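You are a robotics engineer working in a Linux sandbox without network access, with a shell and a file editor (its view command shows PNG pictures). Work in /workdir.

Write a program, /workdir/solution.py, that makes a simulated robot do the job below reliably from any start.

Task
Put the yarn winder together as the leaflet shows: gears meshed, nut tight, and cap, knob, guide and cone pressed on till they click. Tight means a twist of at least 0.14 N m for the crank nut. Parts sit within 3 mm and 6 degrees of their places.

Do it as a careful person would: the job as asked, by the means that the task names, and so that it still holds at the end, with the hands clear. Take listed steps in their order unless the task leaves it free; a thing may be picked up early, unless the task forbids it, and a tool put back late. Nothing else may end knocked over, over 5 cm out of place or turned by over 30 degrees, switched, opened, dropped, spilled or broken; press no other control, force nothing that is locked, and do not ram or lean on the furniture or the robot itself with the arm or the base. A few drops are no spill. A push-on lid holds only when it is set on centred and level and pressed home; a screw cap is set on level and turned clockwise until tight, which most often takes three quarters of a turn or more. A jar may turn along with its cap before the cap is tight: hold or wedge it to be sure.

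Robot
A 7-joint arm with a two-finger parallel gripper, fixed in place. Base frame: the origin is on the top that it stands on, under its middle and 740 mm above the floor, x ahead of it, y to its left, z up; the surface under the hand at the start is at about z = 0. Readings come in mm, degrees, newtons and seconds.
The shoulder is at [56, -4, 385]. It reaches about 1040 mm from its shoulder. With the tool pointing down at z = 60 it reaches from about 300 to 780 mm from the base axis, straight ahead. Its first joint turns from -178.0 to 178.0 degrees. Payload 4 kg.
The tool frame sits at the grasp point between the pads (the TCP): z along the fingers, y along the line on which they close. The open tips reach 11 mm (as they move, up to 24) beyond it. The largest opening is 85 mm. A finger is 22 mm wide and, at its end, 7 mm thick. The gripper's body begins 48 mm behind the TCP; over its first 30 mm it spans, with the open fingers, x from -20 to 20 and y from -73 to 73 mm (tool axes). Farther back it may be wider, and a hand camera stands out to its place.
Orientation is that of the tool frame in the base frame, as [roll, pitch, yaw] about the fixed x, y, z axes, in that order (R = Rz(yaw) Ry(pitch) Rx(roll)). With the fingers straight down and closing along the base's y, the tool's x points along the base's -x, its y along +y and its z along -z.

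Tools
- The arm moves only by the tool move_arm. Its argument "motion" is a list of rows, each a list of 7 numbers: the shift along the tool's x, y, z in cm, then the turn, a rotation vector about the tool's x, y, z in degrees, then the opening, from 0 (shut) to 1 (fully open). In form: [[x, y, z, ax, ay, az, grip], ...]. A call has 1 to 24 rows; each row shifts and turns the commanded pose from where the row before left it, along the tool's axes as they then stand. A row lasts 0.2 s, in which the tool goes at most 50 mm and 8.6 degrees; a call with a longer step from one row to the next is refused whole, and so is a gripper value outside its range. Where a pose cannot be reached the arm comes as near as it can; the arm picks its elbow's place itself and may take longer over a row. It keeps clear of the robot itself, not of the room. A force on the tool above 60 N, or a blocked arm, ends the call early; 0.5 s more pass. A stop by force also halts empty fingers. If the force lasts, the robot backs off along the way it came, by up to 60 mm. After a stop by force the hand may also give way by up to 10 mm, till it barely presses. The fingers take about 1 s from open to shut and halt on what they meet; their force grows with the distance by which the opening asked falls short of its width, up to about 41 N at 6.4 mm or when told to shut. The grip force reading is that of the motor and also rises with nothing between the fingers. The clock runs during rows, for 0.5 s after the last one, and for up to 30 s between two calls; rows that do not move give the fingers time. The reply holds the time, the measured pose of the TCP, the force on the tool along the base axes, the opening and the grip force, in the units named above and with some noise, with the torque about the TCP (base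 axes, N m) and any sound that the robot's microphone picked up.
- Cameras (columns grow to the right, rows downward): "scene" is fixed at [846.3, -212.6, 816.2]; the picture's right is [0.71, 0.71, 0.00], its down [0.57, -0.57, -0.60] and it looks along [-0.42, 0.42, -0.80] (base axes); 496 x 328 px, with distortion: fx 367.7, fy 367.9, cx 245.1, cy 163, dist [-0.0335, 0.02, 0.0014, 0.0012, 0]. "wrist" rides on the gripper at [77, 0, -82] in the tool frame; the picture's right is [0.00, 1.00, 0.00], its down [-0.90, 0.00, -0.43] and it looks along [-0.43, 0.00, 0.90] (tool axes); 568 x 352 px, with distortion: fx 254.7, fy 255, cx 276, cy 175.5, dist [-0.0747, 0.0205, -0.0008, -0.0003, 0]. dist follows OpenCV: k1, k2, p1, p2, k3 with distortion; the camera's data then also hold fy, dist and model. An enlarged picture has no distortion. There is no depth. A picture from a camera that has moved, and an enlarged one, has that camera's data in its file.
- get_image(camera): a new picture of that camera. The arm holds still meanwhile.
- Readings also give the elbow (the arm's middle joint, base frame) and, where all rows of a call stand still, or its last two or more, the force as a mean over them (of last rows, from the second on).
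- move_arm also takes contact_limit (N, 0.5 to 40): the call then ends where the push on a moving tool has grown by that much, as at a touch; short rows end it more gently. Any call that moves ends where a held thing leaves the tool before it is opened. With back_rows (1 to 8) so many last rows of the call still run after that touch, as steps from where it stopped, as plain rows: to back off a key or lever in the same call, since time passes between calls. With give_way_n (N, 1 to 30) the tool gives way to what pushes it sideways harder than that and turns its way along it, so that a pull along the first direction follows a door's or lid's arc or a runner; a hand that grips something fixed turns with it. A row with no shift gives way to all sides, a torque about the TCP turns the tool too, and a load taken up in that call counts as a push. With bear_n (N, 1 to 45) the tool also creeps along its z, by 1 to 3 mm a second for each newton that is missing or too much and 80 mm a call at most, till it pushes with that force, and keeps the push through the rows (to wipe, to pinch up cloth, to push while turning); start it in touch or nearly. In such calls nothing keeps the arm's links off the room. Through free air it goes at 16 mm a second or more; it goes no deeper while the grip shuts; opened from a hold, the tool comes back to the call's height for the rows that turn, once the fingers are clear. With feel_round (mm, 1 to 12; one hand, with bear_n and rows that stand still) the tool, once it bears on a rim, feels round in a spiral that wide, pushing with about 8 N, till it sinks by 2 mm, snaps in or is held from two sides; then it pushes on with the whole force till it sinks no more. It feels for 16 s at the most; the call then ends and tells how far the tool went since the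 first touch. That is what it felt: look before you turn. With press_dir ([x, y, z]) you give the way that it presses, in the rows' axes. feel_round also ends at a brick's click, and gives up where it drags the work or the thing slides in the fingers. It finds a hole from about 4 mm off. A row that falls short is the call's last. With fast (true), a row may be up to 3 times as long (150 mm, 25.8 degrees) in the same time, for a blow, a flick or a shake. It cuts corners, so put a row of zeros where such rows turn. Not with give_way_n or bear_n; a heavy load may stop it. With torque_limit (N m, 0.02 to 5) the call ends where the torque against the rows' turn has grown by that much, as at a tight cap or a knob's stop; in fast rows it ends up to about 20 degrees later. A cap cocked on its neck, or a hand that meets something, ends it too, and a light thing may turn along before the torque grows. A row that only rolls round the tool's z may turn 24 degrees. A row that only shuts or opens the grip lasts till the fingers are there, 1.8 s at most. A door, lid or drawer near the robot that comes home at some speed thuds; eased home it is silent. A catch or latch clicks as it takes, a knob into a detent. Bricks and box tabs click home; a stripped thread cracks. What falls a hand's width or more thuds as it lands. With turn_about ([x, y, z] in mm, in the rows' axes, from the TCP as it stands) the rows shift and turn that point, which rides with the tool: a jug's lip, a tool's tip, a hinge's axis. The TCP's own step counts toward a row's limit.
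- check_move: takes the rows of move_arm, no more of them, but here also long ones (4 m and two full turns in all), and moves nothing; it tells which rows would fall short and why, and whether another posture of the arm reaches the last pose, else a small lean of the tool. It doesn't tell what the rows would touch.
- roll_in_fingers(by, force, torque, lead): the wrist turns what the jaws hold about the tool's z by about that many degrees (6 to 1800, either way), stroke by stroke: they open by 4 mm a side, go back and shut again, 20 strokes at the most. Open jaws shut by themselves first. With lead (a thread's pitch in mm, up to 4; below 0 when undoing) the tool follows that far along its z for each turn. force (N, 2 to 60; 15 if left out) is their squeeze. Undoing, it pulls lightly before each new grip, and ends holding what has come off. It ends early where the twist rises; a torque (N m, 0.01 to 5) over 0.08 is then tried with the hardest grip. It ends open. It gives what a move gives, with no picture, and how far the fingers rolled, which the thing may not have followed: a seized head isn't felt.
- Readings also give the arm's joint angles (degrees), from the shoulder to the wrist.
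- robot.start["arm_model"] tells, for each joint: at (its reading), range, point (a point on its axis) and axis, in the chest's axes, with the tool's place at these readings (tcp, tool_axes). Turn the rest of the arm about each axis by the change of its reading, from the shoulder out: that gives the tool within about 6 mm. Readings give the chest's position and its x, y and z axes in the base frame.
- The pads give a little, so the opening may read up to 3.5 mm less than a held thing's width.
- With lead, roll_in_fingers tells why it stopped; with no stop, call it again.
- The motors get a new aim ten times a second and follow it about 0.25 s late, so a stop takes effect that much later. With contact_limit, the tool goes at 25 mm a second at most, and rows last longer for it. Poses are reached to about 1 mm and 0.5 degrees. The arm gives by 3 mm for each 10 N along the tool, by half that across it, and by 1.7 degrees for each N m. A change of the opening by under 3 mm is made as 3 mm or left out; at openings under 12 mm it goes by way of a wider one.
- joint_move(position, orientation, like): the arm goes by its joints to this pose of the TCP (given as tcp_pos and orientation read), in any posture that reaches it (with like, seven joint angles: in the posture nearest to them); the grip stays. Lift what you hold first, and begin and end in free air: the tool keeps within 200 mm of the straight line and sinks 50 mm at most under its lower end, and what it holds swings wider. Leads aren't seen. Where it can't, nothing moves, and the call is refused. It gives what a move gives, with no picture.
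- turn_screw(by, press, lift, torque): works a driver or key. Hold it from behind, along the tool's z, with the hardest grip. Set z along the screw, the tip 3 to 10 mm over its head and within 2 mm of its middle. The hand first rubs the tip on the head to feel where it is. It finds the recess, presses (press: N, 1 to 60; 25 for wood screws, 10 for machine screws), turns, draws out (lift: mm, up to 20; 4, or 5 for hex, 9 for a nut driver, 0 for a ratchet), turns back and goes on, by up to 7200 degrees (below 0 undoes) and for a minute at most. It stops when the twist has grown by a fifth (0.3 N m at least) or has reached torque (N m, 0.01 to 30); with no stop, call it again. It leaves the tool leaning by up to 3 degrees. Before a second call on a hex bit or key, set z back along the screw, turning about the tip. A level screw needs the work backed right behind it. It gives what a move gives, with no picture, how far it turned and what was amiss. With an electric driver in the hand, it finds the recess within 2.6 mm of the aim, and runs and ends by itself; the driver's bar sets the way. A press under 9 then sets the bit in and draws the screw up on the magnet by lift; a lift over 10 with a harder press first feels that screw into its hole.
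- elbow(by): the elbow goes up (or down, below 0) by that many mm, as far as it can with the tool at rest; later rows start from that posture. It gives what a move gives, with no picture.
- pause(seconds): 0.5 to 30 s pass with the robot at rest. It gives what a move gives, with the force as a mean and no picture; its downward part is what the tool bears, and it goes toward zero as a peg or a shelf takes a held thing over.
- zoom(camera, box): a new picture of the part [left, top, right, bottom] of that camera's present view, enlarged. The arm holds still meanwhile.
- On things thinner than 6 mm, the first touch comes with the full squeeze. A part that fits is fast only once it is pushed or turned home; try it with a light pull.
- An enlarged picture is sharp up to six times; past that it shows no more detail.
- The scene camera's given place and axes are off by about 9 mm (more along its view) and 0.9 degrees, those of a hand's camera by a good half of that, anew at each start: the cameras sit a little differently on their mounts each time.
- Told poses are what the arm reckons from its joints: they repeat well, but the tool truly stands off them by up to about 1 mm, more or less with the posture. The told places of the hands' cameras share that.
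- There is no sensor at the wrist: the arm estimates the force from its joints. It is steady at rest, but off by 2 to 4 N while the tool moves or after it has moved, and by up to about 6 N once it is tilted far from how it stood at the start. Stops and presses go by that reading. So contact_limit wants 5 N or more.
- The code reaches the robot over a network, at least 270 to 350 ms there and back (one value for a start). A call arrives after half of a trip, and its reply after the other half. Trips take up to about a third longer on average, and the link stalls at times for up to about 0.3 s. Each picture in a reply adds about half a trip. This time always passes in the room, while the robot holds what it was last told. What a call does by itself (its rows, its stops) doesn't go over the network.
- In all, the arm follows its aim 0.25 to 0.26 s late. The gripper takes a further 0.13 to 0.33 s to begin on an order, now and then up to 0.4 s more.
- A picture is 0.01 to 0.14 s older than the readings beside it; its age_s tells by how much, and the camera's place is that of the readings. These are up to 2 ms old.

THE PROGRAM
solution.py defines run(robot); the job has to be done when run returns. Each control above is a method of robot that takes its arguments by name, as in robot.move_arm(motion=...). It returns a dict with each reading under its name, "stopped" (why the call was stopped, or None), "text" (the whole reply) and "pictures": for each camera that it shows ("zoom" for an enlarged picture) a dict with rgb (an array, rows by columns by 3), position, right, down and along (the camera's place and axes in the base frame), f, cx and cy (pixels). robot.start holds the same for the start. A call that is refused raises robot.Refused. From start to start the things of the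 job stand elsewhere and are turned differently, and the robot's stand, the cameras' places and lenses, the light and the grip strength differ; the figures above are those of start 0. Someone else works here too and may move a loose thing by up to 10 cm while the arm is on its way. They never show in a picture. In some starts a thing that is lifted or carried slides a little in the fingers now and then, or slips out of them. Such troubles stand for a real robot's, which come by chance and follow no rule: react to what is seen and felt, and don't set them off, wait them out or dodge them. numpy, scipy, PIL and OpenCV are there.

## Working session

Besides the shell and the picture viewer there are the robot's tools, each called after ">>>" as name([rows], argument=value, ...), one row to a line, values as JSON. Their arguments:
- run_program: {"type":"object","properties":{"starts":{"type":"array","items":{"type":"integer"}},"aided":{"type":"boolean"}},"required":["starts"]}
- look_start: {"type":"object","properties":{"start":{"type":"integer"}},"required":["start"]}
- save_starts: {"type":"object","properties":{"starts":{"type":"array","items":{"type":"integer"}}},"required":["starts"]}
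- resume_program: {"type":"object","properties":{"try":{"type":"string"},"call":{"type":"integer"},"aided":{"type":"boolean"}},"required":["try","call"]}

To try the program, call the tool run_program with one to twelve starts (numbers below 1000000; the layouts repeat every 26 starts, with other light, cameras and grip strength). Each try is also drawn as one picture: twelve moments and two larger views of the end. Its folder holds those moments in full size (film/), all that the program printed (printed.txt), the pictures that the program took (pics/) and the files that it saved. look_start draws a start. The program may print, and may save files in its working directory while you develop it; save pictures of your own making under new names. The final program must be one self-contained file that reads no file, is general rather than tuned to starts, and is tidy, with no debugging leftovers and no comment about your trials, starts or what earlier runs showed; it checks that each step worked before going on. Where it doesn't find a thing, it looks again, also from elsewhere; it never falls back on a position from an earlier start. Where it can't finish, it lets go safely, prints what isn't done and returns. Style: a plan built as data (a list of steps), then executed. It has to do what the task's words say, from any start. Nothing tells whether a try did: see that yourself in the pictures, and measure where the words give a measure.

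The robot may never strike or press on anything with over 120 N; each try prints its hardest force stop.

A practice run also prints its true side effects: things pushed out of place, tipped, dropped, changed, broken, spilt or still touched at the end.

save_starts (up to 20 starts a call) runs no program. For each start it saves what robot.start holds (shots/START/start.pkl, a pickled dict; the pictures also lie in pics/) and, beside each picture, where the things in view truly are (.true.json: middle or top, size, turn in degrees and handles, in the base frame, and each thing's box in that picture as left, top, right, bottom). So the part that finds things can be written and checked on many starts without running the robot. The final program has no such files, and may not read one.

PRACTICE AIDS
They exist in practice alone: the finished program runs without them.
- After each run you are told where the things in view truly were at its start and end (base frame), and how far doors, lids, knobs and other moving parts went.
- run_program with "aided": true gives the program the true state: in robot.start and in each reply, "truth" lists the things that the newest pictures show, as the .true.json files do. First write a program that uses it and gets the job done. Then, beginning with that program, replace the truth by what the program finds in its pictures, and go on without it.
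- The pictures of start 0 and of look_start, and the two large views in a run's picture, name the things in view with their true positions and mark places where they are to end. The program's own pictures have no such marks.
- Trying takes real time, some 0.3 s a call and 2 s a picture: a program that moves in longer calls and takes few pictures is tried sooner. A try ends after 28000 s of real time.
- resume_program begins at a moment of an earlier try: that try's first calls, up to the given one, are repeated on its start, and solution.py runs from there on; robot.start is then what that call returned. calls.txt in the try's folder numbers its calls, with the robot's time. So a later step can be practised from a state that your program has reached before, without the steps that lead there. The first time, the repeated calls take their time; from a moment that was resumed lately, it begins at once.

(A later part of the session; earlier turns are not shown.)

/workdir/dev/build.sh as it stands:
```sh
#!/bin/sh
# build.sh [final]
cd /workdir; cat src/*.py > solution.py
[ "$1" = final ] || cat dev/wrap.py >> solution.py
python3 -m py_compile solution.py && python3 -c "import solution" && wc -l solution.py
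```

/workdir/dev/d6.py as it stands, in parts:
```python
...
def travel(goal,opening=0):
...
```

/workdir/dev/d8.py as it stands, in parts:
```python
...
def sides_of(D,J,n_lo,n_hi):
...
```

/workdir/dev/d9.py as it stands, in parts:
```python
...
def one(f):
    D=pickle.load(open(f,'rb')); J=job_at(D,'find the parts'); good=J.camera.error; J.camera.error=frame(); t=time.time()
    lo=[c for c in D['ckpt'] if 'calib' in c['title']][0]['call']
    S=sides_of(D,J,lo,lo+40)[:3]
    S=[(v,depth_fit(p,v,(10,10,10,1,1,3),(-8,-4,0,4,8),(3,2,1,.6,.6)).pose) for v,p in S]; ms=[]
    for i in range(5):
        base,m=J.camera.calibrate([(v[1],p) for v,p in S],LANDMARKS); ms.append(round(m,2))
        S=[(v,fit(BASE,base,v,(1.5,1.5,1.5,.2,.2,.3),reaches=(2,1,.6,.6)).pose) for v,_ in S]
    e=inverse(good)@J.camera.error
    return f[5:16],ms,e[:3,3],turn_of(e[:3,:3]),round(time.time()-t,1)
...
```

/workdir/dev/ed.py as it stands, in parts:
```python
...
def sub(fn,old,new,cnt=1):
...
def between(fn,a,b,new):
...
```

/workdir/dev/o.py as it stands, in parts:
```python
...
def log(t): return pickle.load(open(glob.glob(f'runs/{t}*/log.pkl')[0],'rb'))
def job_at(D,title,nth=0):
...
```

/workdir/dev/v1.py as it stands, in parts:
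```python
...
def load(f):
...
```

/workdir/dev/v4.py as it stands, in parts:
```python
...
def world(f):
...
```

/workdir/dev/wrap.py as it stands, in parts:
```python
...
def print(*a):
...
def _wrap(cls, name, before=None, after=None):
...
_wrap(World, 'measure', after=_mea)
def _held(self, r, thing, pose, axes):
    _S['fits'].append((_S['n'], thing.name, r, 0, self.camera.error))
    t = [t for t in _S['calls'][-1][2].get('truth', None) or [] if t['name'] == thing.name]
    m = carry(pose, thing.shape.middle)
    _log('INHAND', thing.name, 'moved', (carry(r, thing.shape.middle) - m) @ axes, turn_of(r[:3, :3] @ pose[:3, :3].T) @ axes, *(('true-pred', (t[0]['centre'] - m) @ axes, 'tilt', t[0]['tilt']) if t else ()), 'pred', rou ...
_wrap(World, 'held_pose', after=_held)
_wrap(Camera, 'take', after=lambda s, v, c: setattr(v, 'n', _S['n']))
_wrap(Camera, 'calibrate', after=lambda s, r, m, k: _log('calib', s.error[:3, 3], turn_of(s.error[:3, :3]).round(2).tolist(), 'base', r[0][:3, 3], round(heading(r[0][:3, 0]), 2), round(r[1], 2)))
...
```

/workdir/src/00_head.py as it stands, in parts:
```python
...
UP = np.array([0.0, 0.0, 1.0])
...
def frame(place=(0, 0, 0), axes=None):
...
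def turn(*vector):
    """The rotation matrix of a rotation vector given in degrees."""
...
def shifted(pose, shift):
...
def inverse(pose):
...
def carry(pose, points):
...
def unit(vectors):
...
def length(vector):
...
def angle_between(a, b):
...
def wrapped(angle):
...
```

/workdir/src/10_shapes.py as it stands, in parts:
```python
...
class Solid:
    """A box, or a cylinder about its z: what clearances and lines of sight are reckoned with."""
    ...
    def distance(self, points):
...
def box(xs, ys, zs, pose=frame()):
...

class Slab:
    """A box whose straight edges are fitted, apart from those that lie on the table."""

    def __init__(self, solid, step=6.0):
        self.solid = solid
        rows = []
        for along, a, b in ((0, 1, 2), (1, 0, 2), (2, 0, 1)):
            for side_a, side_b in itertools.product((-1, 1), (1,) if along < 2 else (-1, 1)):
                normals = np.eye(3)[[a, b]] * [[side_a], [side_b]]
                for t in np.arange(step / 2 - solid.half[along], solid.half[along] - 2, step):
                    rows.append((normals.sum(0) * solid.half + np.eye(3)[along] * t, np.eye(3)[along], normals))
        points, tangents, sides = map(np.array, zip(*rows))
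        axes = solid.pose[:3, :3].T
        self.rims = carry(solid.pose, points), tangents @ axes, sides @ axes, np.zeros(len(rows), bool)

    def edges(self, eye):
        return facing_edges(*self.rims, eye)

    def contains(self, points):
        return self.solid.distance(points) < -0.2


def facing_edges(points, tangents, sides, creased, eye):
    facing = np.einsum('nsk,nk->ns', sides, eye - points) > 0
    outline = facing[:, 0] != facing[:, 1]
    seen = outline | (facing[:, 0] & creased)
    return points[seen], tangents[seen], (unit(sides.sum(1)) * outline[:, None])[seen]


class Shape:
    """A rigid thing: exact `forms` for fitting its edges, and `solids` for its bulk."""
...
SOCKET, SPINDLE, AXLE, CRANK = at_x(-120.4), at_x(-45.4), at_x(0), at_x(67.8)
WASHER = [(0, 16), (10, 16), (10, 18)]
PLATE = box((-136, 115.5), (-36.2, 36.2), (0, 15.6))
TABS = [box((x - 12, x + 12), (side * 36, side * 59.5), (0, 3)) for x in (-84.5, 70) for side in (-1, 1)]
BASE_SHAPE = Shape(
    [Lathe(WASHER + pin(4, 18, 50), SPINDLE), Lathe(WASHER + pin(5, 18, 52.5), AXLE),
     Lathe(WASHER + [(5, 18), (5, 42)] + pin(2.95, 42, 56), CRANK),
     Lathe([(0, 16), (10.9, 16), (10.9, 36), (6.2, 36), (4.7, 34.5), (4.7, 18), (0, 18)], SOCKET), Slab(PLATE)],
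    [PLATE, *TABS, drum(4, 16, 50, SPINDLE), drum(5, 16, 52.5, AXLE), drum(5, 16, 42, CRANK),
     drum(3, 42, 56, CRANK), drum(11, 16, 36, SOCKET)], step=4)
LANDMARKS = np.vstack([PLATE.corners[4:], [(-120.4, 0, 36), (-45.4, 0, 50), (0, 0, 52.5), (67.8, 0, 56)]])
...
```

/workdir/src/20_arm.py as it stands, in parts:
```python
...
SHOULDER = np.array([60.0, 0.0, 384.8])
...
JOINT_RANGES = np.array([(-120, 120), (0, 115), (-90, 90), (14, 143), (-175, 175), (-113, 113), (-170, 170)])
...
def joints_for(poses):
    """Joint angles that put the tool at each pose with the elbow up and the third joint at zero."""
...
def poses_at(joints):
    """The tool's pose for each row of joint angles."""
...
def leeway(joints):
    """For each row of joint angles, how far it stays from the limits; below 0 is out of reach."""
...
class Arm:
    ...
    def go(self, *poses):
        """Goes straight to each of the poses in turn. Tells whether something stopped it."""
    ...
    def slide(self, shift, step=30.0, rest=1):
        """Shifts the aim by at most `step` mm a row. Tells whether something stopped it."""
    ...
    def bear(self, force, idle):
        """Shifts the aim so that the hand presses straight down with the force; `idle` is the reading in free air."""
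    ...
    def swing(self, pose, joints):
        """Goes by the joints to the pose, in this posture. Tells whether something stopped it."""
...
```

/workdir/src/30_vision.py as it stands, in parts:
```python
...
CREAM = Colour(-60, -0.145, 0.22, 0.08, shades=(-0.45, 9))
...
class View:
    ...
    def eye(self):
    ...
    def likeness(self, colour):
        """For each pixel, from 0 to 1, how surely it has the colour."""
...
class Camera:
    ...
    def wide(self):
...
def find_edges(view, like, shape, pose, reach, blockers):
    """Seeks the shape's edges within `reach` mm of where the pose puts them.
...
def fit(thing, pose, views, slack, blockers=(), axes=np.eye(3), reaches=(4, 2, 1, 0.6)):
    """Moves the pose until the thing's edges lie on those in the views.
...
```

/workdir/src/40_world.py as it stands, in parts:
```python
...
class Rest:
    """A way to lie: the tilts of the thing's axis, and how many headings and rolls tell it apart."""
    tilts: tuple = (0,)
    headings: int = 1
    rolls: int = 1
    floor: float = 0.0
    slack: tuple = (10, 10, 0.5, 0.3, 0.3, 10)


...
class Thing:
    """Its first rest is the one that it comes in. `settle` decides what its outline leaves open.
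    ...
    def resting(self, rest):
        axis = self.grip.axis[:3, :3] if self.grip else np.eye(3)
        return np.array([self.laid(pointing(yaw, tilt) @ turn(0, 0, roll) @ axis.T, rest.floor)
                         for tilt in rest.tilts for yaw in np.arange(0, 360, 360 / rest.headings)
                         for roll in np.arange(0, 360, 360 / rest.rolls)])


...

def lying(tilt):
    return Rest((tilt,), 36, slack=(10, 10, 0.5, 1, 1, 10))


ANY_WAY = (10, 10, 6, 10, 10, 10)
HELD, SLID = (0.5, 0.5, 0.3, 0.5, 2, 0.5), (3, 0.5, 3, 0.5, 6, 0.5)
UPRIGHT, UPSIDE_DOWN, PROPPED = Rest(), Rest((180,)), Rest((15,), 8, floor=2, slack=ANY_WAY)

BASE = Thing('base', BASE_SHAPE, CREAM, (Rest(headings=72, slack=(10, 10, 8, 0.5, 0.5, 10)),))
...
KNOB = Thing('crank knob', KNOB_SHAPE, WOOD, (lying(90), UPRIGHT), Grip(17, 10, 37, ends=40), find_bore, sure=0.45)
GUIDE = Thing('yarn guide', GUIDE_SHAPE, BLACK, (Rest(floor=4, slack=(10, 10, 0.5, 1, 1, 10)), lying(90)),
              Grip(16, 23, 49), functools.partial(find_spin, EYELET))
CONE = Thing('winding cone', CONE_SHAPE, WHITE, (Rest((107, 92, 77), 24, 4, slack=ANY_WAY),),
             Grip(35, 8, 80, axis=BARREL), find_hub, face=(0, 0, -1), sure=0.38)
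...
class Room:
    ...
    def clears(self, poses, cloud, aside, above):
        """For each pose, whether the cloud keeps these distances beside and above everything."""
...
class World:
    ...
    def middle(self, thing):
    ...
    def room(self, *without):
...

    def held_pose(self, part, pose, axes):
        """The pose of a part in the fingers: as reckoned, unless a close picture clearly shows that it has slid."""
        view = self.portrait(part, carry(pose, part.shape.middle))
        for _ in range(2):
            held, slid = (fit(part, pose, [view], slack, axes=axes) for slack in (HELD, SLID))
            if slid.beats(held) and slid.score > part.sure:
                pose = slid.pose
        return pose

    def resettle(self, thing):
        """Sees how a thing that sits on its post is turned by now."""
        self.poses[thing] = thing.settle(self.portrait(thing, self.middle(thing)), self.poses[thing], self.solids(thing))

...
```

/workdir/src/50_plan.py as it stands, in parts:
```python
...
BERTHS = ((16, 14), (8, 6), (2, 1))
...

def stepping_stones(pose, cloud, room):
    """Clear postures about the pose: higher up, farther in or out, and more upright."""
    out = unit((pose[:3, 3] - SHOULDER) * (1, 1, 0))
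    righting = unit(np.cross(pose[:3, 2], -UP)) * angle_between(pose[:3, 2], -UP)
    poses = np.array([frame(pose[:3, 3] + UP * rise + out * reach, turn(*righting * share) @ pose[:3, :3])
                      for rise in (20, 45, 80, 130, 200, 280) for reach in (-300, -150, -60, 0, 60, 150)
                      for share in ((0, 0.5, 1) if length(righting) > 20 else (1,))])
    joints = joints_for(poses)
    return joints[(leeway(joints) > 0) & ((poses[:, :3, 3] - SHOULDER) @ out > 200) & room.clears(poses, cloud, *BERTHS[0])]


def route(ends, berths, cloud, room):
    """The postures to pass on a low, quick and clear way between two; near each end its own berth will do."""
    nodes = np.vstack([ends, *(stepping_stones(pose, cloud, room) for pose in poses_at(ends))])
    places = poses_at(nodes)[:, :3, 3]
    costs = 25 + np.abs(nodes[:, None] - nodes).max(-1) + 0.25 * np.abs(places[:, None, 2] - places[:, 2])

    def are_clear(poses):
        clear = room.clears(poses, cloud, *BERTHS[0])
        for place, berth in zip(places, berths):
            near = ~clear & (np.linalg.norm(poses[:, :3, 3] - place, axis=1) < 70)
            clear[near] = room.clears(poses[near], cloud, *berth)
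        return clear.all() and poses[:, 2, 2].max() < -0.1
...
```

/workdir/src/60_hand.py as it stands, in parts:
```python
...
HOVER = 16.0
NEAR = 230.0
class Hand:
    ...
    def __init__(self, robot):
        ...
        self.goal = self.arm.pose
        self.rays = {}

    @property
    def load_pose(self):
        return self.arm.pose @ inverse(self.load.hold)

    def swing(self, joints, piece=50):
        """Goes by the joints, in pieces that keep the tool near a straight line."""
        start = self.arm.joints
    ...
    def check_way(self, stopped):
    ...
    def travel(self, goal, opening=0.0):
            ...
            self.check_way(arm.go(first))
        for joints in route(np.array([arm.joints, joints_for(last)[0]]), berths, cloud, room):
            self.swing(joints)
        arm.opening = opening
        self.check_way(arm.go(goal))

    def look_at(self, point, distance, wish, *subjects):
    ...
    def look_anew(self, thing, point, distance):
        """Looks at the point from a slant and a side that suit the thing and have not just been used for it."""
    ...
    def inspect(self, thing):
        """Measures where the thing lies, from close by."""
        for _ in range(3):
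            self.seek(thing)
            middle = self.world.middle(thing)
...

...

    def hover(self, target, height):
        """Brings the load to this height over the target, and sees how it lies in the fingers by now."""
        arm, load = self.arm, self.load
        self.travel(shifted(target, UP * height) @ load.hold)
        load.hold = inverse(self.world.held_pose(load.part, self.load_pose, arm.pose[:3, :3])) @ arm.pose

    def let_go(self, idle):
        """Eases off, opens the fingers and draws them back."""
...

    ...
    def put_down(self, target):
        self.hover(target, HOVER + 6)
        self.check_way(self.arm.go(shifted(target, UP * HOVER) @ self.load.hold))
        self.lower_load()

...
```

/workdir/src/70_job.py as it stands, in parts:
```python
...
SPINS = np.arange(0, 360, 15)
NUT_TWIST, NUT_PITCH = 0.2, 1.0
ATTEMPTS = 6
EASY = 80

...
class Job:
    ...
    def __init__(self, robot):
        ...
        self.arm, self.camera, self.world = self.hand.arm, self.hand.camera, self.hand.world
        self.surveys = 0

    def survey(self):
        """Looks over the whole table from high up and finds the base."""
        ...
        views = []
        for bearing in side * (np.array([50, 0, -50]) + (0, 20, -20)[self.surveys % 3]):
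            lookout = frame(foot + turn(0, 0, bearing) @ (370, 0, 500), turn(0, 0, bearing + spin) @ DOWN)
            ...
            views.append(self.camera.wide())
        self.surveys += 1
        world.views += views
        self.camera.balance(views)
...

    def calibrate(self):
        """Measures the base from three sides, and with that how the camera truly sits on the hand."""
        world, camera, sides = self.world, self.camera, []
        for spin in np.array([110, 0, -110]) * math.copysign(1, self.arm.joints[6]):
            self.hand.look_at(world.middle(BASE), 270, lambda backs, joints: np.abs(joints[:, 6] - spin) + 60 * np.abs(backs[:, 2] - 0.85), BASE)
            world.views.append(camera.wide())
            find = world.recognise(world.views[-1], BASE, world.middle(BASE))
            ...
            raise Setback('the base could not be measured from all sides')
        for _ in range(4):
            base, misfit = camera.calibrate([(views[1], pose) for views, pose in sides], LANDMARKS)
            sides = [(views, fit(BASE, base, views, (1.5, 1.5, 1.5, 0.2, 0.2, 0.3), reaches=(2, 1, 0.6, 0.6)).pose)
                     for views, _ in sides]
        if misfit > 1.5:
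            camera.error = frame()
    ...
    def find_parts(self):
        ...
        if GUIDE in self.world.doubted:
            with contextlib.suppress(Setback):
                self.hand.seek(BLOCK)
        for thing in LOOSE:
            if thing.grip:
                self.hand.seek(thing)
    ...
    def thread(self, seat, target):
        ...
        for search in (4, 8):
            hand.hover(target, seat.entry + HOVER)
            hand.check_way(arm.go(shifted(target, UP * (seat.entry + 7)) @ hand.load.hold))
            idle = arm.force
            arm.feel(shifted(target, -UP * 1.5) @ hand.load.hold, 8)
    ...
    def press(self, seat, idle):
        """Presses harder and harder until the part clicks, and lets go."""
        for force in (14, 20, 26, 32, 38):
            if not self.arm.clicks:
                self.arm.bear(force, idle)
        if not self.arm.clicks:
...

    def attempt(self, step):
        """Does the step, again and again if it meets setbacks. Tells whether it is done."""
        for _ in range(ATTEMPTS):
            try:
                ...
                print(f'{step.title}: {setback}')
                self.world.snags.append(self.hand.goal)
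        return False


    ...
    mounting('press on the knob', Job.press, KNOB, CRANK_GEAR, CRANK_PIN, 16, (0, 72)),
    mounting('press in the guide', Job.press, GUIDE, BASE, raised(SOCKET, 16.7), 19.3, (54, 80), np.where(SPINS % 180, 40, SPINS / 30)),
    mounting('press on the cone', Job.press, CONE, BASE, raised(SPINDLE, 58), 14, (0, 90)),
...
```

View /workdir/out/a.png

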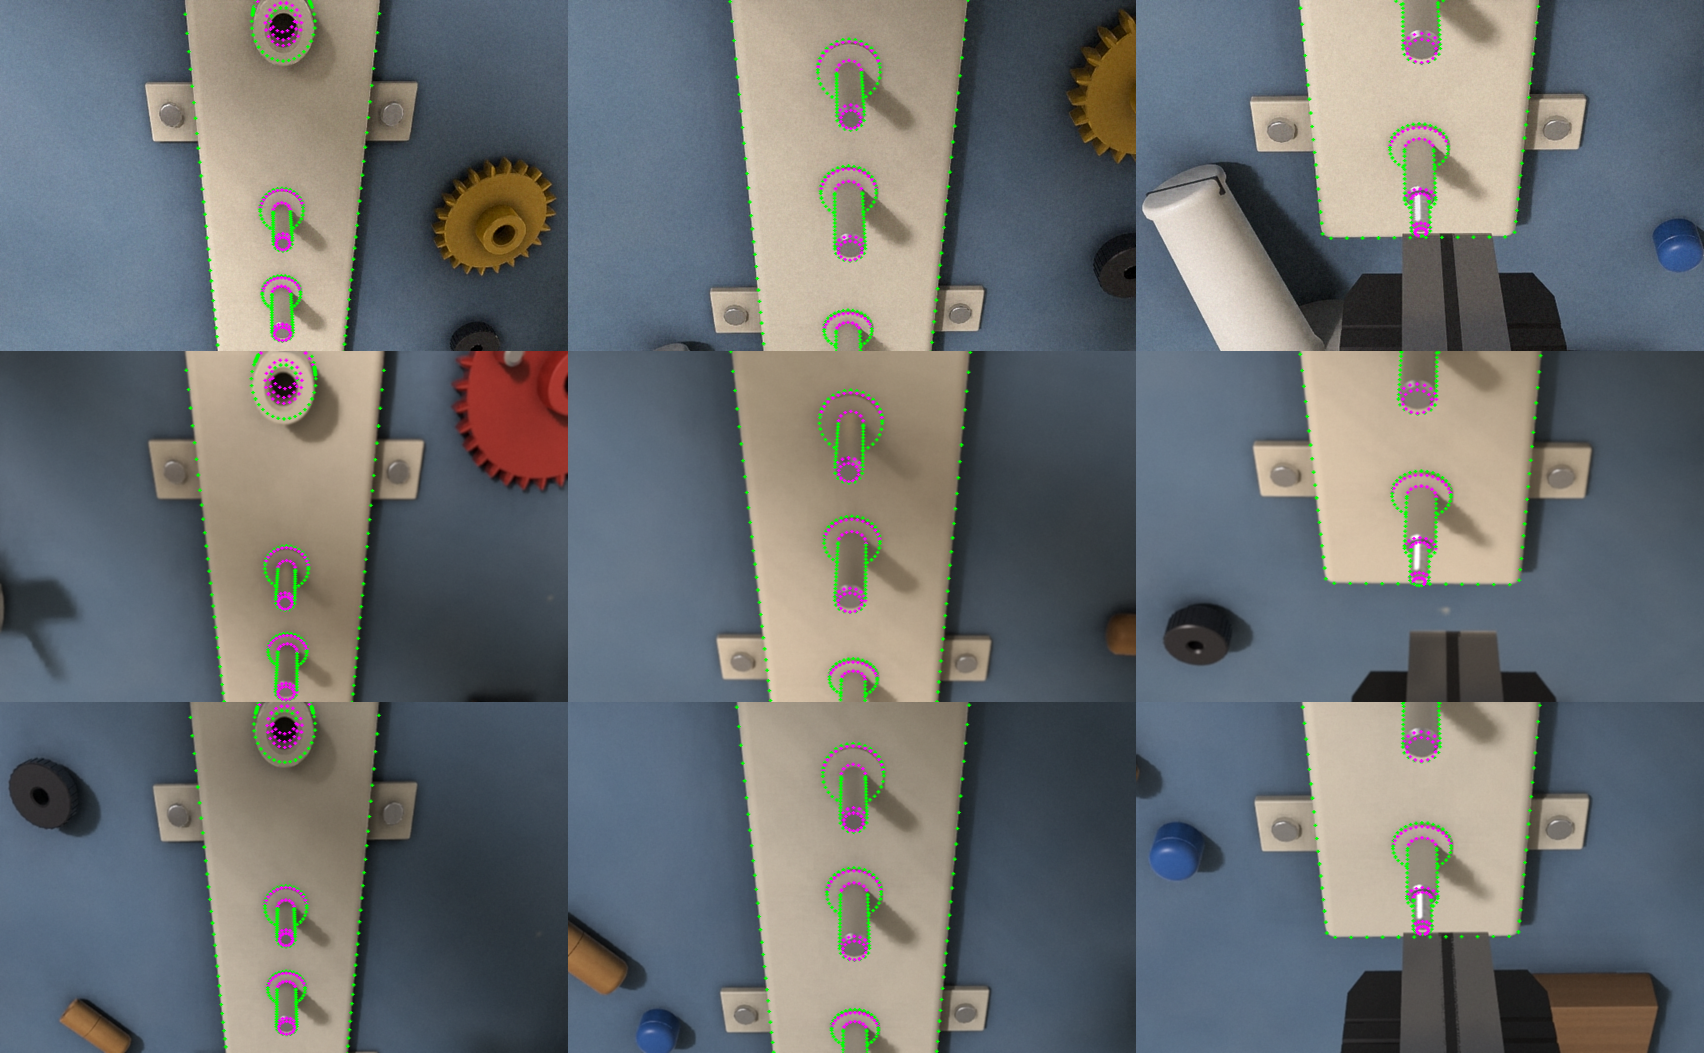

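```bash
cd /workdir && cat > dev/d10.py <<'EOF'
exec(open('dev/d8.py').read().split("if __name__")[0])
from multiprocessing import Pool
POSTS=Thing('p',Shape(BASE_SHAPE.forms[:4],BASE_SHAPE.solids),CREAM); PL=Shape(BASE_SHAPE.forms[4:],BASE_SHAPE.solids)
def one(f):
    D=pickle.load(open(f,'rb')); J=job_at(D,'find the parts'); base=J.world.poses[BASE]
    lo=[c for c in D['ckpt'] if 'calib' in c['title']][0]['call']
    S=[(v,base) for v,_ in sides_of(D,J,lo,lo+40)[:3]]; ms=[]
    for i in range(5):
        S=[(v,fit(POSTS,base,v,(1.5,1.5,1.5,.2,.2,.3),reaches=(2,1,.6,.6)).pose) for v,_ in S]
        base,m=J.camera.calibrate([(v[1],p) for v,p in S],LANDMARKS); ms.append(m)
    R=[]
    for views,pose in S:
        for v in views:
            P,A,off,w,_=find_edges(v,v.likeness(CREAM),PL,pose,2,())
            L=carry(inverse(pose),P); A=A@pose[:3,:3]
            R.append(np.c_[L,A,off,w])
    return np.vstack(R),np.round(ms,2)
with Pool(2) as p: R=p.map(one,sorted(glob.glob('runs/02[23]_*/log.pkl')))
print(np.array([m for _,m in R])[:,-1]); R=np.vstack([r for r,_ in R]); R=R[(R[:,7]>.5)&(R[:,2]>15)]
for name,sel,ax in (('y+',R[:,1]>36,1),('y-',R[:,1]<-36,1),('x+',R[:,0]>115,0),('x-',R[:,0]<-135.5,0)):
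    Q=R[sel]; th=np.degrees(np.arctan2(Q[:,5],np.abs(Q[:,3+ax])))
    print(name,[(a,int(((th>=a)&(th<a+8)).sum()),round(float(np.median(Q[(th>=a)&(th<a+8),6])),2)) for a in range(0,72,8) if ((th>=a)&(th<a+8)).sum()>15])
EOF
OMP_NUM_THREADS=1 python3 dev/d10.py
```

```text
[0.4  0.24 0.52 0.41 0.25 0.28 0.35 0.4  0.21 0.3  0.35 0.18 0.35 0.29 0.43 0.39 0.28 0.39 0.35 0.25 0.44 0.39 0.17 0.23]
y+ [(0, 923, 1.06), (8, 790, 0.87), (24, 88, -0.08), (32, 1982, -0.14)]
y- [(0, 680, 1.07), (8, 1084, 0.76), (16, 1002, 0.37), (24, 680, 0.13)]
x+ [(0, 51, 0.23), (8, 68, 0.77), (16, 241, 0.51), (24, 49, 0.03), (32, 113, 0.08), (40, 201, -0.3)]
x- [(8, 53, 1.28), (16, 106, 0.91), (24, 194, 0.5), (32, 109, 0.37), (40, 130, 0.04)]
```

```bash
cd /workdir && cat > /tmp/e.py <<'EOF'
exec(open('dev/ed.py').read())
between('S','class Slab:','def facing_edges','''class Slab:
    """A box with rounded edges; those that do not lie on the table are fitted."""

    def __init__(self, solid, rounding=0.0, step=6.0):
        self.core, self.rounding = Solid(solid.pose, solid.half - rounding), rounding
        half, rows = self.core.half, []
        for along, a, b in ((0, 1, 2), (1, 0, 2), (2, 0, 1)):
            for side_a, side_b in itertools.product((-1, 1), (1,) if along < 2 else (-1, 1)):
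                tangent, normals = np.eye(3)[along], np.eye(3)[[a, b]] * [[side_a], [side_b]]
                rows += [(normals.sum(0) * half + tangent * t, tangent, normals)
                         for t in np.arange(step / 2 - half[along], half[along] - 2, step)]
        points, tangents, sides = map(np.array, zip(*rows))
        axes = solid.pose[:3, :3].T
        self.rims = carry(solid.pose, points), tangents @ axes, sides @ axes, np.zeros(len(rows), bool)

    def edges(self, eye):
        points, tangents, outward = facing_edges(*self.rims, eye)
        across = unit(np.cross(points - eye, tangents))
        return points + across * np.sign((across * outward).sum(1))[:, None] * self.rounding, tangents, outward

    def contains(self, points):
        return self.core.distance(points) < self.rounding - 0.2


''')
sub('S','PLATE = box((-136, 115.5), (-36.2, 36.2), (0, 15.6))','PLATE = box((-137.7, 116.8), (-37.5, 37.5), (0, 16))')
sub('S',', SOCKET), Slab(PLATE)],',', SOCKET),\n     Slab(PLATE, 3.5)],')
EOF
python3 /tmp/e.py && sed -i 's/ms.append(round(m,2))/ms.append(round(float(m),2))/; s/(-8,-4,0,4,8)/eval(sys.argv[1])/' dev/d9.py && OMP_NUM_THREADS=1 python3 dev/d9.py '(0,)' && OMP_NUM_THREADS=1 python3 dev/d9.py '(-5,0,5)'
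```

```text
022_start0/ [0.46, 0.45, 0.45, 0.45, 0.45] [-1.33  0.62 -2.11] [-0.02  0.37 -0.34] 4.5
022_start10 [0.25, 0.25, 0.25, 0.25, 0.25] [ 0.06 -0.17 -0.05] [-0.03 -0.01  0.02] 4.1
022_start13 [0.59, 0.57, 0.56, 0.56, 0.56] [ 0.21  0.56 -0.16] [ 0.11 -0.04 -0.09] 3.9
022_start14 [0.38, 0.38, 0.38, 0.38, 0.38] [-0.36  0.23  0.15] [ 0.05  0.1  -0.02] 4.6
022_start2/ [0.28, 0.27, 0.27, 0.27, 0.27] [ 0.23  0.48 -0.2 ] [ 0.1  -0.06 -0.02] 4.7
022_start21 [0.29, 0.28, 0.28, 0.28, 0.28] [0.52 0.75 0.54] [ 0.24 -0.16  0.26] 4.3
022_start23 [0.23, 0.22, 0.22, 0.22, 0.22] [ 0.14 -0.09  0.36] [-0.01 -0.03 -0.01] 5.7
022_start25 [0.37, 0.38, 0.38, 0.38, 0.38] [-0.33  0.26 -0.05] [ 0.05  0.1  -0.12] 5.0
022_start3/ [0.27, 0.26, 0.26, 0.26, 0.26] [-0.04  0.01 -0.01] [0.   0.01 0.02] 4.5
022_start4/ [0.32, 0.3, 0.3, 0.29, 0.3] [0.58 0.46 0.34] [ 0.12 -0.15  0.13] 4.6
022_start7/ [0.34, 0.33, 0.33, 0.33, 0.33] [-0.15  0.11 -0.14] [0.02 0.02 0.04] 4.7
022_start8/ [0.19, 0.18, 0.17, 0.17, 0.17] [ 0.36 -0.39 -0.11] [-0.08 -0.1   0.11] 4.6
023_start11 [0.44, 0.42, 0.42, 0.42, 0.42] [-0.49  0.21  0.22] [ 0.06  0.13 -0.05] 5.3
023_start12 [0.27, 0.26, 0.26, 0.26, 0.26] [-0.08  1.28 -0.71] [0.26 0.01 0.11] 5.1
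023_start14 [0.44, 0.44, 0.44, 0.44, 0.44] [-0.2   0.35 -0.06] [ 0.07  0.07 -0.06] 5.2
023_start15 [0.4, 0.39, 0.39, 0.39, 0.39] [ 0.12  0.4  -0.2 ] [ 0.09 -0.03 -0.02] 5.1
023_start16 [0.3, 0.28, 0.28, 0.28, 0.28] [ 0.11 -0.07  0.08] [-0.01 -0.02  0.  ] 5.1
023_start21 [0.39, 0.39, 0.39, 0.39, 0.39] [0.6  0.7  0.46] [ 0.22 -0.18  0.26] 4.9
023_start25 [0.34, 0.33, 0.33, 0.33, 0.33] [-0.29  0.1  -0.04] [ 0.01  0.09 -0.09] 4.3
023_start3/ [0.29, 0.29, 0.28, 0.28, 0.28] [-0.02  0.07 -0.11] [0.01 0.01 0.01] 4.3
023_start6/ [0.45, 0.43, 0.44, 0.44, 0.44] [ 0.62  0.53 -0.18] [ 0.09 -0.17  0.16] 4.1
023_start7/ [0.38, 0.37, 0.37, 0.37, 0.37] [-0.38  0.13 -0.13] [0.02 0.08 0.  ] 4.5
023_start8/ [0.2, 0.18, 0.18, 0.18, 0.18] [ 0.46  0.48 -0.04] [ 0.1  -0.14  0.14] 5.0
023_start9/ [0.28, 0.27, 0.27, 0.27, 0.27] [1.3  0.63 0.21] [ 0.15 -0.34  0.3 ] 5.4
022_start0/ [0.46, 0.45, 0.45, 0.45, 0.45] [-1.32  0.62 -2.11] [-0.02  0.37 -0.34] 6.2
022_start10 [0.25, 0.25, 0.25, 0.25, 0.25] [ 0.06 -0.16 -0.04] [-0.03 -0.01  0.02] 6.3
022_start13 [0.6, 0.57, 0.56, 0.56, 0.56] [ 0.2   0.57 -0.15] [ 0.11 -0.04 -0.09] 6.2
022_start14 [0.38, 0.38, 0.38, 0.38, 0.38] [-0.37  0.24  0.14] [ 0.05  0.1  -0.02] 6.4
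022_start2/ [0.28, 0.27, 0.27, 0.27, 0.27] [ 0.23  0.47 -0.2 ] [ 0.1  -0.06 -0.02] 5.8
022_start21 [0.29, 0.28, 0.28, 0.28, 0.28] [0.52 0.75 0.55] [ 0.24 -0.15  0.26] 5.6
022_start23 [0.23, 0.22, 0.22, 0.22, 0.22] [ 0.14 -0.09  0.35] [-0.01 -0.03 -0.01] 6.6
022_start25 [0.37, 0.38, 0.38, 0.38, 0.38] [-0.33  0.26 -0.05] [ 0.05  0.1  -0.12] 6.5
022_start3/ [0.27, 0.26, 0.26, 0.26, 0.26] [-0.04  0.01 -0.01] [0.   0.01 0.02] 6.8
022_start4/ [0.32, 0.3, 0.3, 0.29, 0.3] [0.58 0.46 0.34] [ 0.12 -0.15  0.13] 6.4
022_start7/ [0.34, 0.33, 0.33, 0.33, 0.33] [-0.14  0.11 -0.14] [0.02 0.02 0.04] 6.4
022_start8/ [0.19, 0.18, 0.17, 0.17, 0.17] [ 0.37 -0.39 -0.11] [-0.08 -0.1   0.11] 5.6
023_start11 [0.44, 0.42, 0.42, 0.42, 0.42] [-0.49  0.21  0.21] [ 0.06  0.13 -0.05] 6.3
023_start12 [0.27, 0.26, 0.26, 0.26, 0.26] [-0.08  1.28 -0.71] [0.25 0.01 0.1 ] 5.8
023_start14 [0.44, 0.44, 0.44, 0.44, 0.44] [-0.19  0.34 -0.06] [ 0.06  0.07 -0.06] 4.6
023_start15 [0.4, 0.39, 0.39, 0.39, 0.39] [ 0.12  0.4  -0.2 ] [ 0.09 -0.03 -0.01] 5.5
023_start16 [0.3, 0.28, 0.28, 0.28, 0.28] [ 0.11 -0.07  0.08] [-0.01 -0.02  0.  ] 5.7
023_start21 [0.39, 0.39, 0.39, 0.39, 0.39] [0.61 0.7  0.46] [ 0.22 -0.18  0.27] 5.9
023_start25 [0.34, 0.33, 0.33, 0.33, 0.33] [-0.29  0.1  -0.04] [ 0.01  0.09 -0.09] 5.7
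023_start3/ [0.29, 0.29, 0.28, 0.28, 0.28] [-0.02  0.06 -0.1 ] [0.01 0.01 0.01] 6.6
023_start6/ [0.45, 0.43, 0.44, 0.44, 0.44] [ 0.62  0.53 -0.18] [ 0.09 -0.17  0.16] 5.9
023_start7/ [0.38, 0.37, 0.37, 0.37, 0.37] [-0.38  0.13 -0.12] [0.03 0.08 0.  ] 5.3
023_start8/ [0.2, 0.18, 0.18, 0.18, 0.18] [ 0.46  0.48 -0.04] [ 0.09 -0.14  0.13] 6.0
023_start9/ [0.28, 0.27, 0.27, 0.27, 0.27] [1.3  0.63 0.21] [ 0.15 -0.34  0.3 ] 5.2
```

```bash
cd /workdir && cat > /tmp/e.py <<'EOF'
exec(open('dev/ed.py').read())
# calibration / survey
sub('J','        self.surveys = 0\n','        self.setbacks = 0\n')
sub('J','''        for bearing in side * (np.array([50, 0, -50]) + (0, 20, -20)[self.surveys % 3]):''','''        for bearing in side * (np.array([50, 0, -50]) + self.variation):''')
sub('J','        self.surveys += 1\n','')
sub('J','''    def survey(self):''','''    @property
    def variation(self):
        """An angle by which to look from elsewhere after a setback."""
        return (0, 20, -20)[self.setbacks % 3]

    def survey(self):''')
between('J','        for spin in np.array([110, 0, -110])','            world.views.append(camera.wide())','''        for spin in np.array([110, 0, -110]) * math.copysign(1, self.arm.joints[6]) + self.variation:
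            def wish(backs, joints):
                return np.abs(joints[:, 6] - spin) + 60 * np.abs(backs[:, 2] - 0.85)

            self.hand.look_at(world.middle(BASE), 270, wish, BASE)
''')
sub('J','        for _ in range(4):\n            base, misfit','        for _ in range(3):\n            base, misfit')
sub('J','if misfit > 1.5:','if misfit > 1:')
sub('J','        for _ in range(ATTEMPTS):','        for self.setbacks in range(ATTEMPTS):')
# press
between('J','        for force in (14, 20, 26, 32, 38):','        if not self.arm.clicks:\n            self.hand.lift','''        for _ in range(10):
            push = (self.arm.force - idle)[2]
            if self.arm.clicks or push > HARDEST_PUSH:
                break
            self.arm.bear(push + 12, idle)
''')
sub('J','ATTEMPTS = 6\n','HARDEST_PUSH = 36\nATTEMPTS = 6\n')
sub('J','np.where(SPINS % 180, 40, SPINS / 30)','np.where(SPINS % 180, 0, SPINS / 9 - 50)')
# no in-hand vision
between('W','    def held_pose(','    def resettle','')
sub('W','HELD, SLID = (0.5, 0.5, 0.3, 0.5, 2, 0.5), (3, 0.5, 3, 0.5, 6, 0.5)\n','')
between('N','    def hover(','    def let_go','''    def hover(self, target, height):
        """Brings the load to this height over the target."""
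        self.travel(shifted(target, UP * (height + 8)) @ self.load.hold)
        self.check_way(self.arm.go(shifted(target, UP * height) @ self.load.hold))

''')
sub('N','''        self.hover(target, HOVER + 6)
        self.check_way(self.arm.go(shifted(target, UP * HOVER) @ self.load.hold))
''','''        self.hover(target, HOVER)
''')
sub('J','''            hand.hover(target, seat.entry + HOVER)
            hand.check_way(arm.go(shifted(target, UP * (seat.entry + 7)) @ hand.load.hold))
''','''            hand.hover(target, seat.entry + 7)
''')
between('D','def _held(','_wrap(Camera, \'take\'','')
# rests
sub('W','''    """A way to lie: the tilts of the thing's axis, and how many headings and rolls tell it apart."""''','''    """A way to lie: the tilts of the thing's axis, its rolls about that, and how many headings tell it apart."""''')
sub('W','    rolls: int = 1\n','    rolls: tuple = (0,)\n')
sub('W','''for roll in np.arange(0, 360, 360 / rest.rolls)])''','''for roll in rest.rolls])''')
sub('W','''def lying(tilt):
    return Rest((tilt,), 36, slack=(10, 10, 0.5, 1, 1, 10))''','''def lying(tilt, roll=0):
    return Rest((tilt,), 36, (roll,), slack=(10, 10, 0.5, 1, 1, 10))''')
sub('W','slack=(10, 10, 0.5, 1, 1, 10)), lying(90)),','slack=(10, 10, 0.5, 1, 1, 10)), lying(90, 90)),')
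sub('W','Rest((107, 92, 77), 24, 4, slack=ANY_WAY)','Rest((107, 92, 77), 24, (0, 90, 180, 270), slack=ANY_WAY)')
# routes
between('P','def stepping_stones','    places = poses_at(nodes)','''def stepping_stones(joints, cloud, room):
    """Clear postures about this one: higher up, farther in or out, and more upright."""
    pose = poses_at(joints)[0]
    out = unit((pose[:3, 3] - SHOULDER) * (1, 1, 0))
    righting = unit(np.cross(pose[:3, 2], -UP)) * angle_between(pose[:3, 2], -UP)
    poses = np.array([frame(pose[:3, 3] + UP * rise + out * reach, turn(*righting * share) @ pose[:3, :3])
                      for rise in (20, 45, 80, 130, 200, 280) for reach in (-300, -150, -60, 0, 60, 150)
                      for share in ((0, 0.5, 1) if length(righting) > 20 else (1,))])
    stones = joints_for(poses[(poses[:, :3, 3] - SHOULDER) @ out > 200])
    stones[:, 6] = np.clip(joints[6] + wrapped(stones[:, 6] - joints[6]), *JOINT_RANGES[6] * 0.98)
    return stones[(leeway(stones) > 0) & room.clears(poses_at(stones), cloud, *BERTHS[0])]


def route(ends, berths, trail, cloud, room):
    """The postures to pass on a low, quick and clear way between two; near each end its own berth will do.

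    The way may also lead back through the postures of the `trail`.
    """
    nodes = np.vstack([ends, *trail, *(stepping_stones(end, cloud, room) for end in ends)])
''')
sub('N','''        for joints in route(np.array([arm.joints, joints_for(last)[0]]), berths, cloud, room):
            self.swing(joints)
''','''        for joints in route(np.array([arm.joints, joints_for(last)[0]]), berths, self.trail[-12:], cloud, room):
            self.trail.append(arm.joints)
            self.swing(joints)
''')
sub('N','        self.rays = {}\n','        self.trail = []\n        self.rays = {}\n')
between('J','''        with contextlib.suppress(Setback):
            self.arm.slide(UP * max(0, 260''','    def attempt','''        with contextlib.suppress(Setback):
            self.hand.look_anew(BASE, self.world.middle(BASE), 380) if BASE in self.world.poses else None

''')
EOF
python3 /tmp/e.py && grep -n "stand_clear" -A10 src/70_job.py | head -14; sed -n '/^def poses_at/,/^def leeway/p' src/20_arm.py | head -3
```

```text
244:    def stand_clear(self):
245-        """Leaves what may still be in the fingers, and raises the hand."""
246-        for leave in (self.hand.park_load, self.hand.lower_load):
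247-            with contextlib.suppress(Setback):
248-                if self.hand.load:
249-                    leave()
250-        with contextlib.suppress(Setback):
251-            self.hand.look_anew(BASE, self.world.middle(BASE), 380) if BASE in self.world.poses else None
252-
253-    def attempt(self, step):
254-        """Does the step, again and again if it meets setbacks. Tells whether it is done."""
--
306:    job.stand_clear()
def poses_at(joints):
    """The tool's pose for each row of joint angles."""
    swing, lean, twist, bend, roll, pitch, spin = np.radians(np.reshape(joints, (-1, 7))).T
```

```bash
cd /workdir && cat > /tmp/e.py <<'EOF'
exec(open('dev/ed.py').read())
sub('J','''            self.hand.look_anew(BASE, self.world.middle(BASE), 380) if BASE in self.world.poses else None
''','''            if BASE in self.world.poses:
                self.hand.look_anew(BASE, self.world.middle(BASE), 380)
''')
sub('J','and raises the hand."""','and draws the hand well back from the winder."""')
sub('J','''        for self.setbacks in range(ATTEMPTS):
            try:''','''        self.setbacks = 0
        while self.setbacks < ATTEMPTS:
            try:''')
sub('J','''                self.world.snags.append(self.hand.goal)
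''','''                self.world.snags.append(self.hand.goal)
                self.setbacks += 1
''')
EOF
python3 /tmp/e.py; cat > dev/d6.py <<'EOF'
exec(open('dev/o.py').read())
D=log('023_start8'); J=job_at(D,'cone'); H=J.hand; J.arm.aim=J.arm.pose; print(J.arm.joints,J.arm.pose[:3,3])
A=J.arm
def swing(pose,joints): print('  ',joints.round(),pose[:3,3]); A.pose=A.aim=pose; A.joints=joints; return False
A.swing=swing; A.go=lambda *p:False
t=time.time(); H.look_anew(CONE,J.world.middle(CONE),NEAR); print(time.time()-t)
EOF
OMP_NUM_THREADS=1 python3 dev/d6.py; OMP_NUM_THREADS=1 python3 dev/v6.py
```

```text
[107.5  61.4  -4.3 128.4  77.6  55.  167.2] [197.3 295.1  96.1]
   [111.  38.   0. 132.  63.  58. 167.] [198.22 295.2  226.2 ]
   [ 73.  40.   0. 117.  37.  58.  95.] [287.24 205.96 183.36]
   [ 35.  42.   0. 103.  11.  57.  24.] [375.91 161.62 154.37]
   [ -3.  45.   0.  88. -15.  57. -48.] [545.79  42.85 172.5 ]
0.3629310131072998
52 gear:30(18,18) FAIL[there is no way to take the idler gear] knob:42(18,72) guid:7(54,54) cone:R140(19,17) cone:71(46,79) | t226 n60 rows80 cpu1.3 19s
53 nut:32(36,36) cap:72(18,18) knob:R103(10,5E) knob:75(45,45) guid:3(54,54) cone:54(36,53) | t200 n56 rows85 cpu1.6 13s
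54 cone:R124(1,1) knob:68(36,54) guid:-5(54,54) cone:R117(17,17) cone:48(44,70) | t204 n54 rows25 cpu1.0 13s
55 knob:R103(30,0E) knob:89(36,54) guid:-14(54,54) cone:65(51,60) | t157 n53 rows25 cpu0.8 11s
56 knob:R87(0,0E) knob:R38(36,54) guid:29(53,54) cone:55(17,69) | t183 n56 rows60 cpu0.3 14s
57 gear:R77(36,36) nut:22(18,18) cap:55(18,18) knob:R92(10,10E) knob:42(45,45) guid:41(54,54) cone:33(35,51) | t223 n59 rows100 cpu0.5 8s
58 knob:66(18,72) guid:4(53,54) cone:74(50,71) | t143 n44 rows60 cpu0.8 7s
59 gear:R32(18,18) knob:R37(36,54) guid:43(54,54) cone:R121(11,1) cone:63(23,79) | t229 n65 rows30 cpu1.3 23s
60 cone:R110(25,35) FAIL[there is no way to take the small gear] knob:R92(10,5E) knob:36(36,54) guid:5(55,54) cone:41(44,59) | t182 n50 rows55 cpu0.9 13s
61 cone:R105(38,35) knob:R95(10,5E) knob:54(27,63) guid:6(54,54) cone:28(44,42) | t169 n53 rows60 cpu0.4 9s
62 knob:R93(10,5E) knob:64(36,54) guid:7(54,54) cone:51(17,71) | t163 n48 rows60 cpu0.7 9s
63 knob:62(18,72) guid:7(54,54) cone:40(35,51) | t154 n45 rows25 cpu0.6 6s
65 cone:R112(12,17) gear:R53(18,18) nut:22(18,18) knob:63(36,54) guid:-4(54,54) cone:46(44,65) | t178 n52 rows50 cpu0.6 10s
66 cone:R127(17,17) gear:R61(18,18) knob:43(27,63) guid:6(54,54) cone:80(46,79) | t175 n50 rows80 cpu0.6 8s
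67 cone:R117(10,1) knob:51(27,63) guid:3(54,54) cone:36(44,54) | t163 n46 rows30 cpu1.0 9s
68 gear:R51(18,18) cap:31(18,18) knob:41(27,63) guid:40(54,54) cone:R118(12,1) cone:63(23,79) | t224 n54 rows30 cpu1.0 10s
69 knob:R68(27,63) gear:R55(18,18) guid:18(55,54) cone:34(35,51) | t179 n55 rows85 cpu0.4 9s
70 cone:R124(10,1) knob:R83(10,10E) knob:48(36,54) guid:11(54,54) cone:57(35,68) | t185 n51 rows45 cpu0.9 10s
71 gear:R57(36,36) knob:46(27,63) guid:42(54,54) cone:51(40,62) | t149 n47 rows100 cpu0.4 7s
73 cone:R127(27,35) knob:R72(36,54) guid:23(54,54) cone:54(44,65) | t196 n54 rows70 cpu0.8 10s
74 cone:R117(28,17) knob:50(18,72) guid:3(54,54) cone:41(44,60) | t167 n46 rows30 cpu0.6 9s
75 nut:24(18,18) cap:31(18,18) knob:R99(10,10E) knob:39(45,45) guid:24(55,54) cone:46(20,68) | t176 n49 rows65 cpu0.4 9s
76 cone:R145(12,17) gear:R54(18,18) gear:R75(36,36) knob:44(36,54) guid:13(54,54) cone:80(56,68) | t219 n61 rows100 cpu0.5 11s
77 gear:R50(18,18) knob:R104(30,0E) knob:39(18,72) cone:R118(14,1) guid:24(63,63) cone:38(44,54) | t206 n58 rows80 cpu0.4 11s
```

```bash
cd /workdir
dev/build.sh
```

```text
1986 solution.py
```

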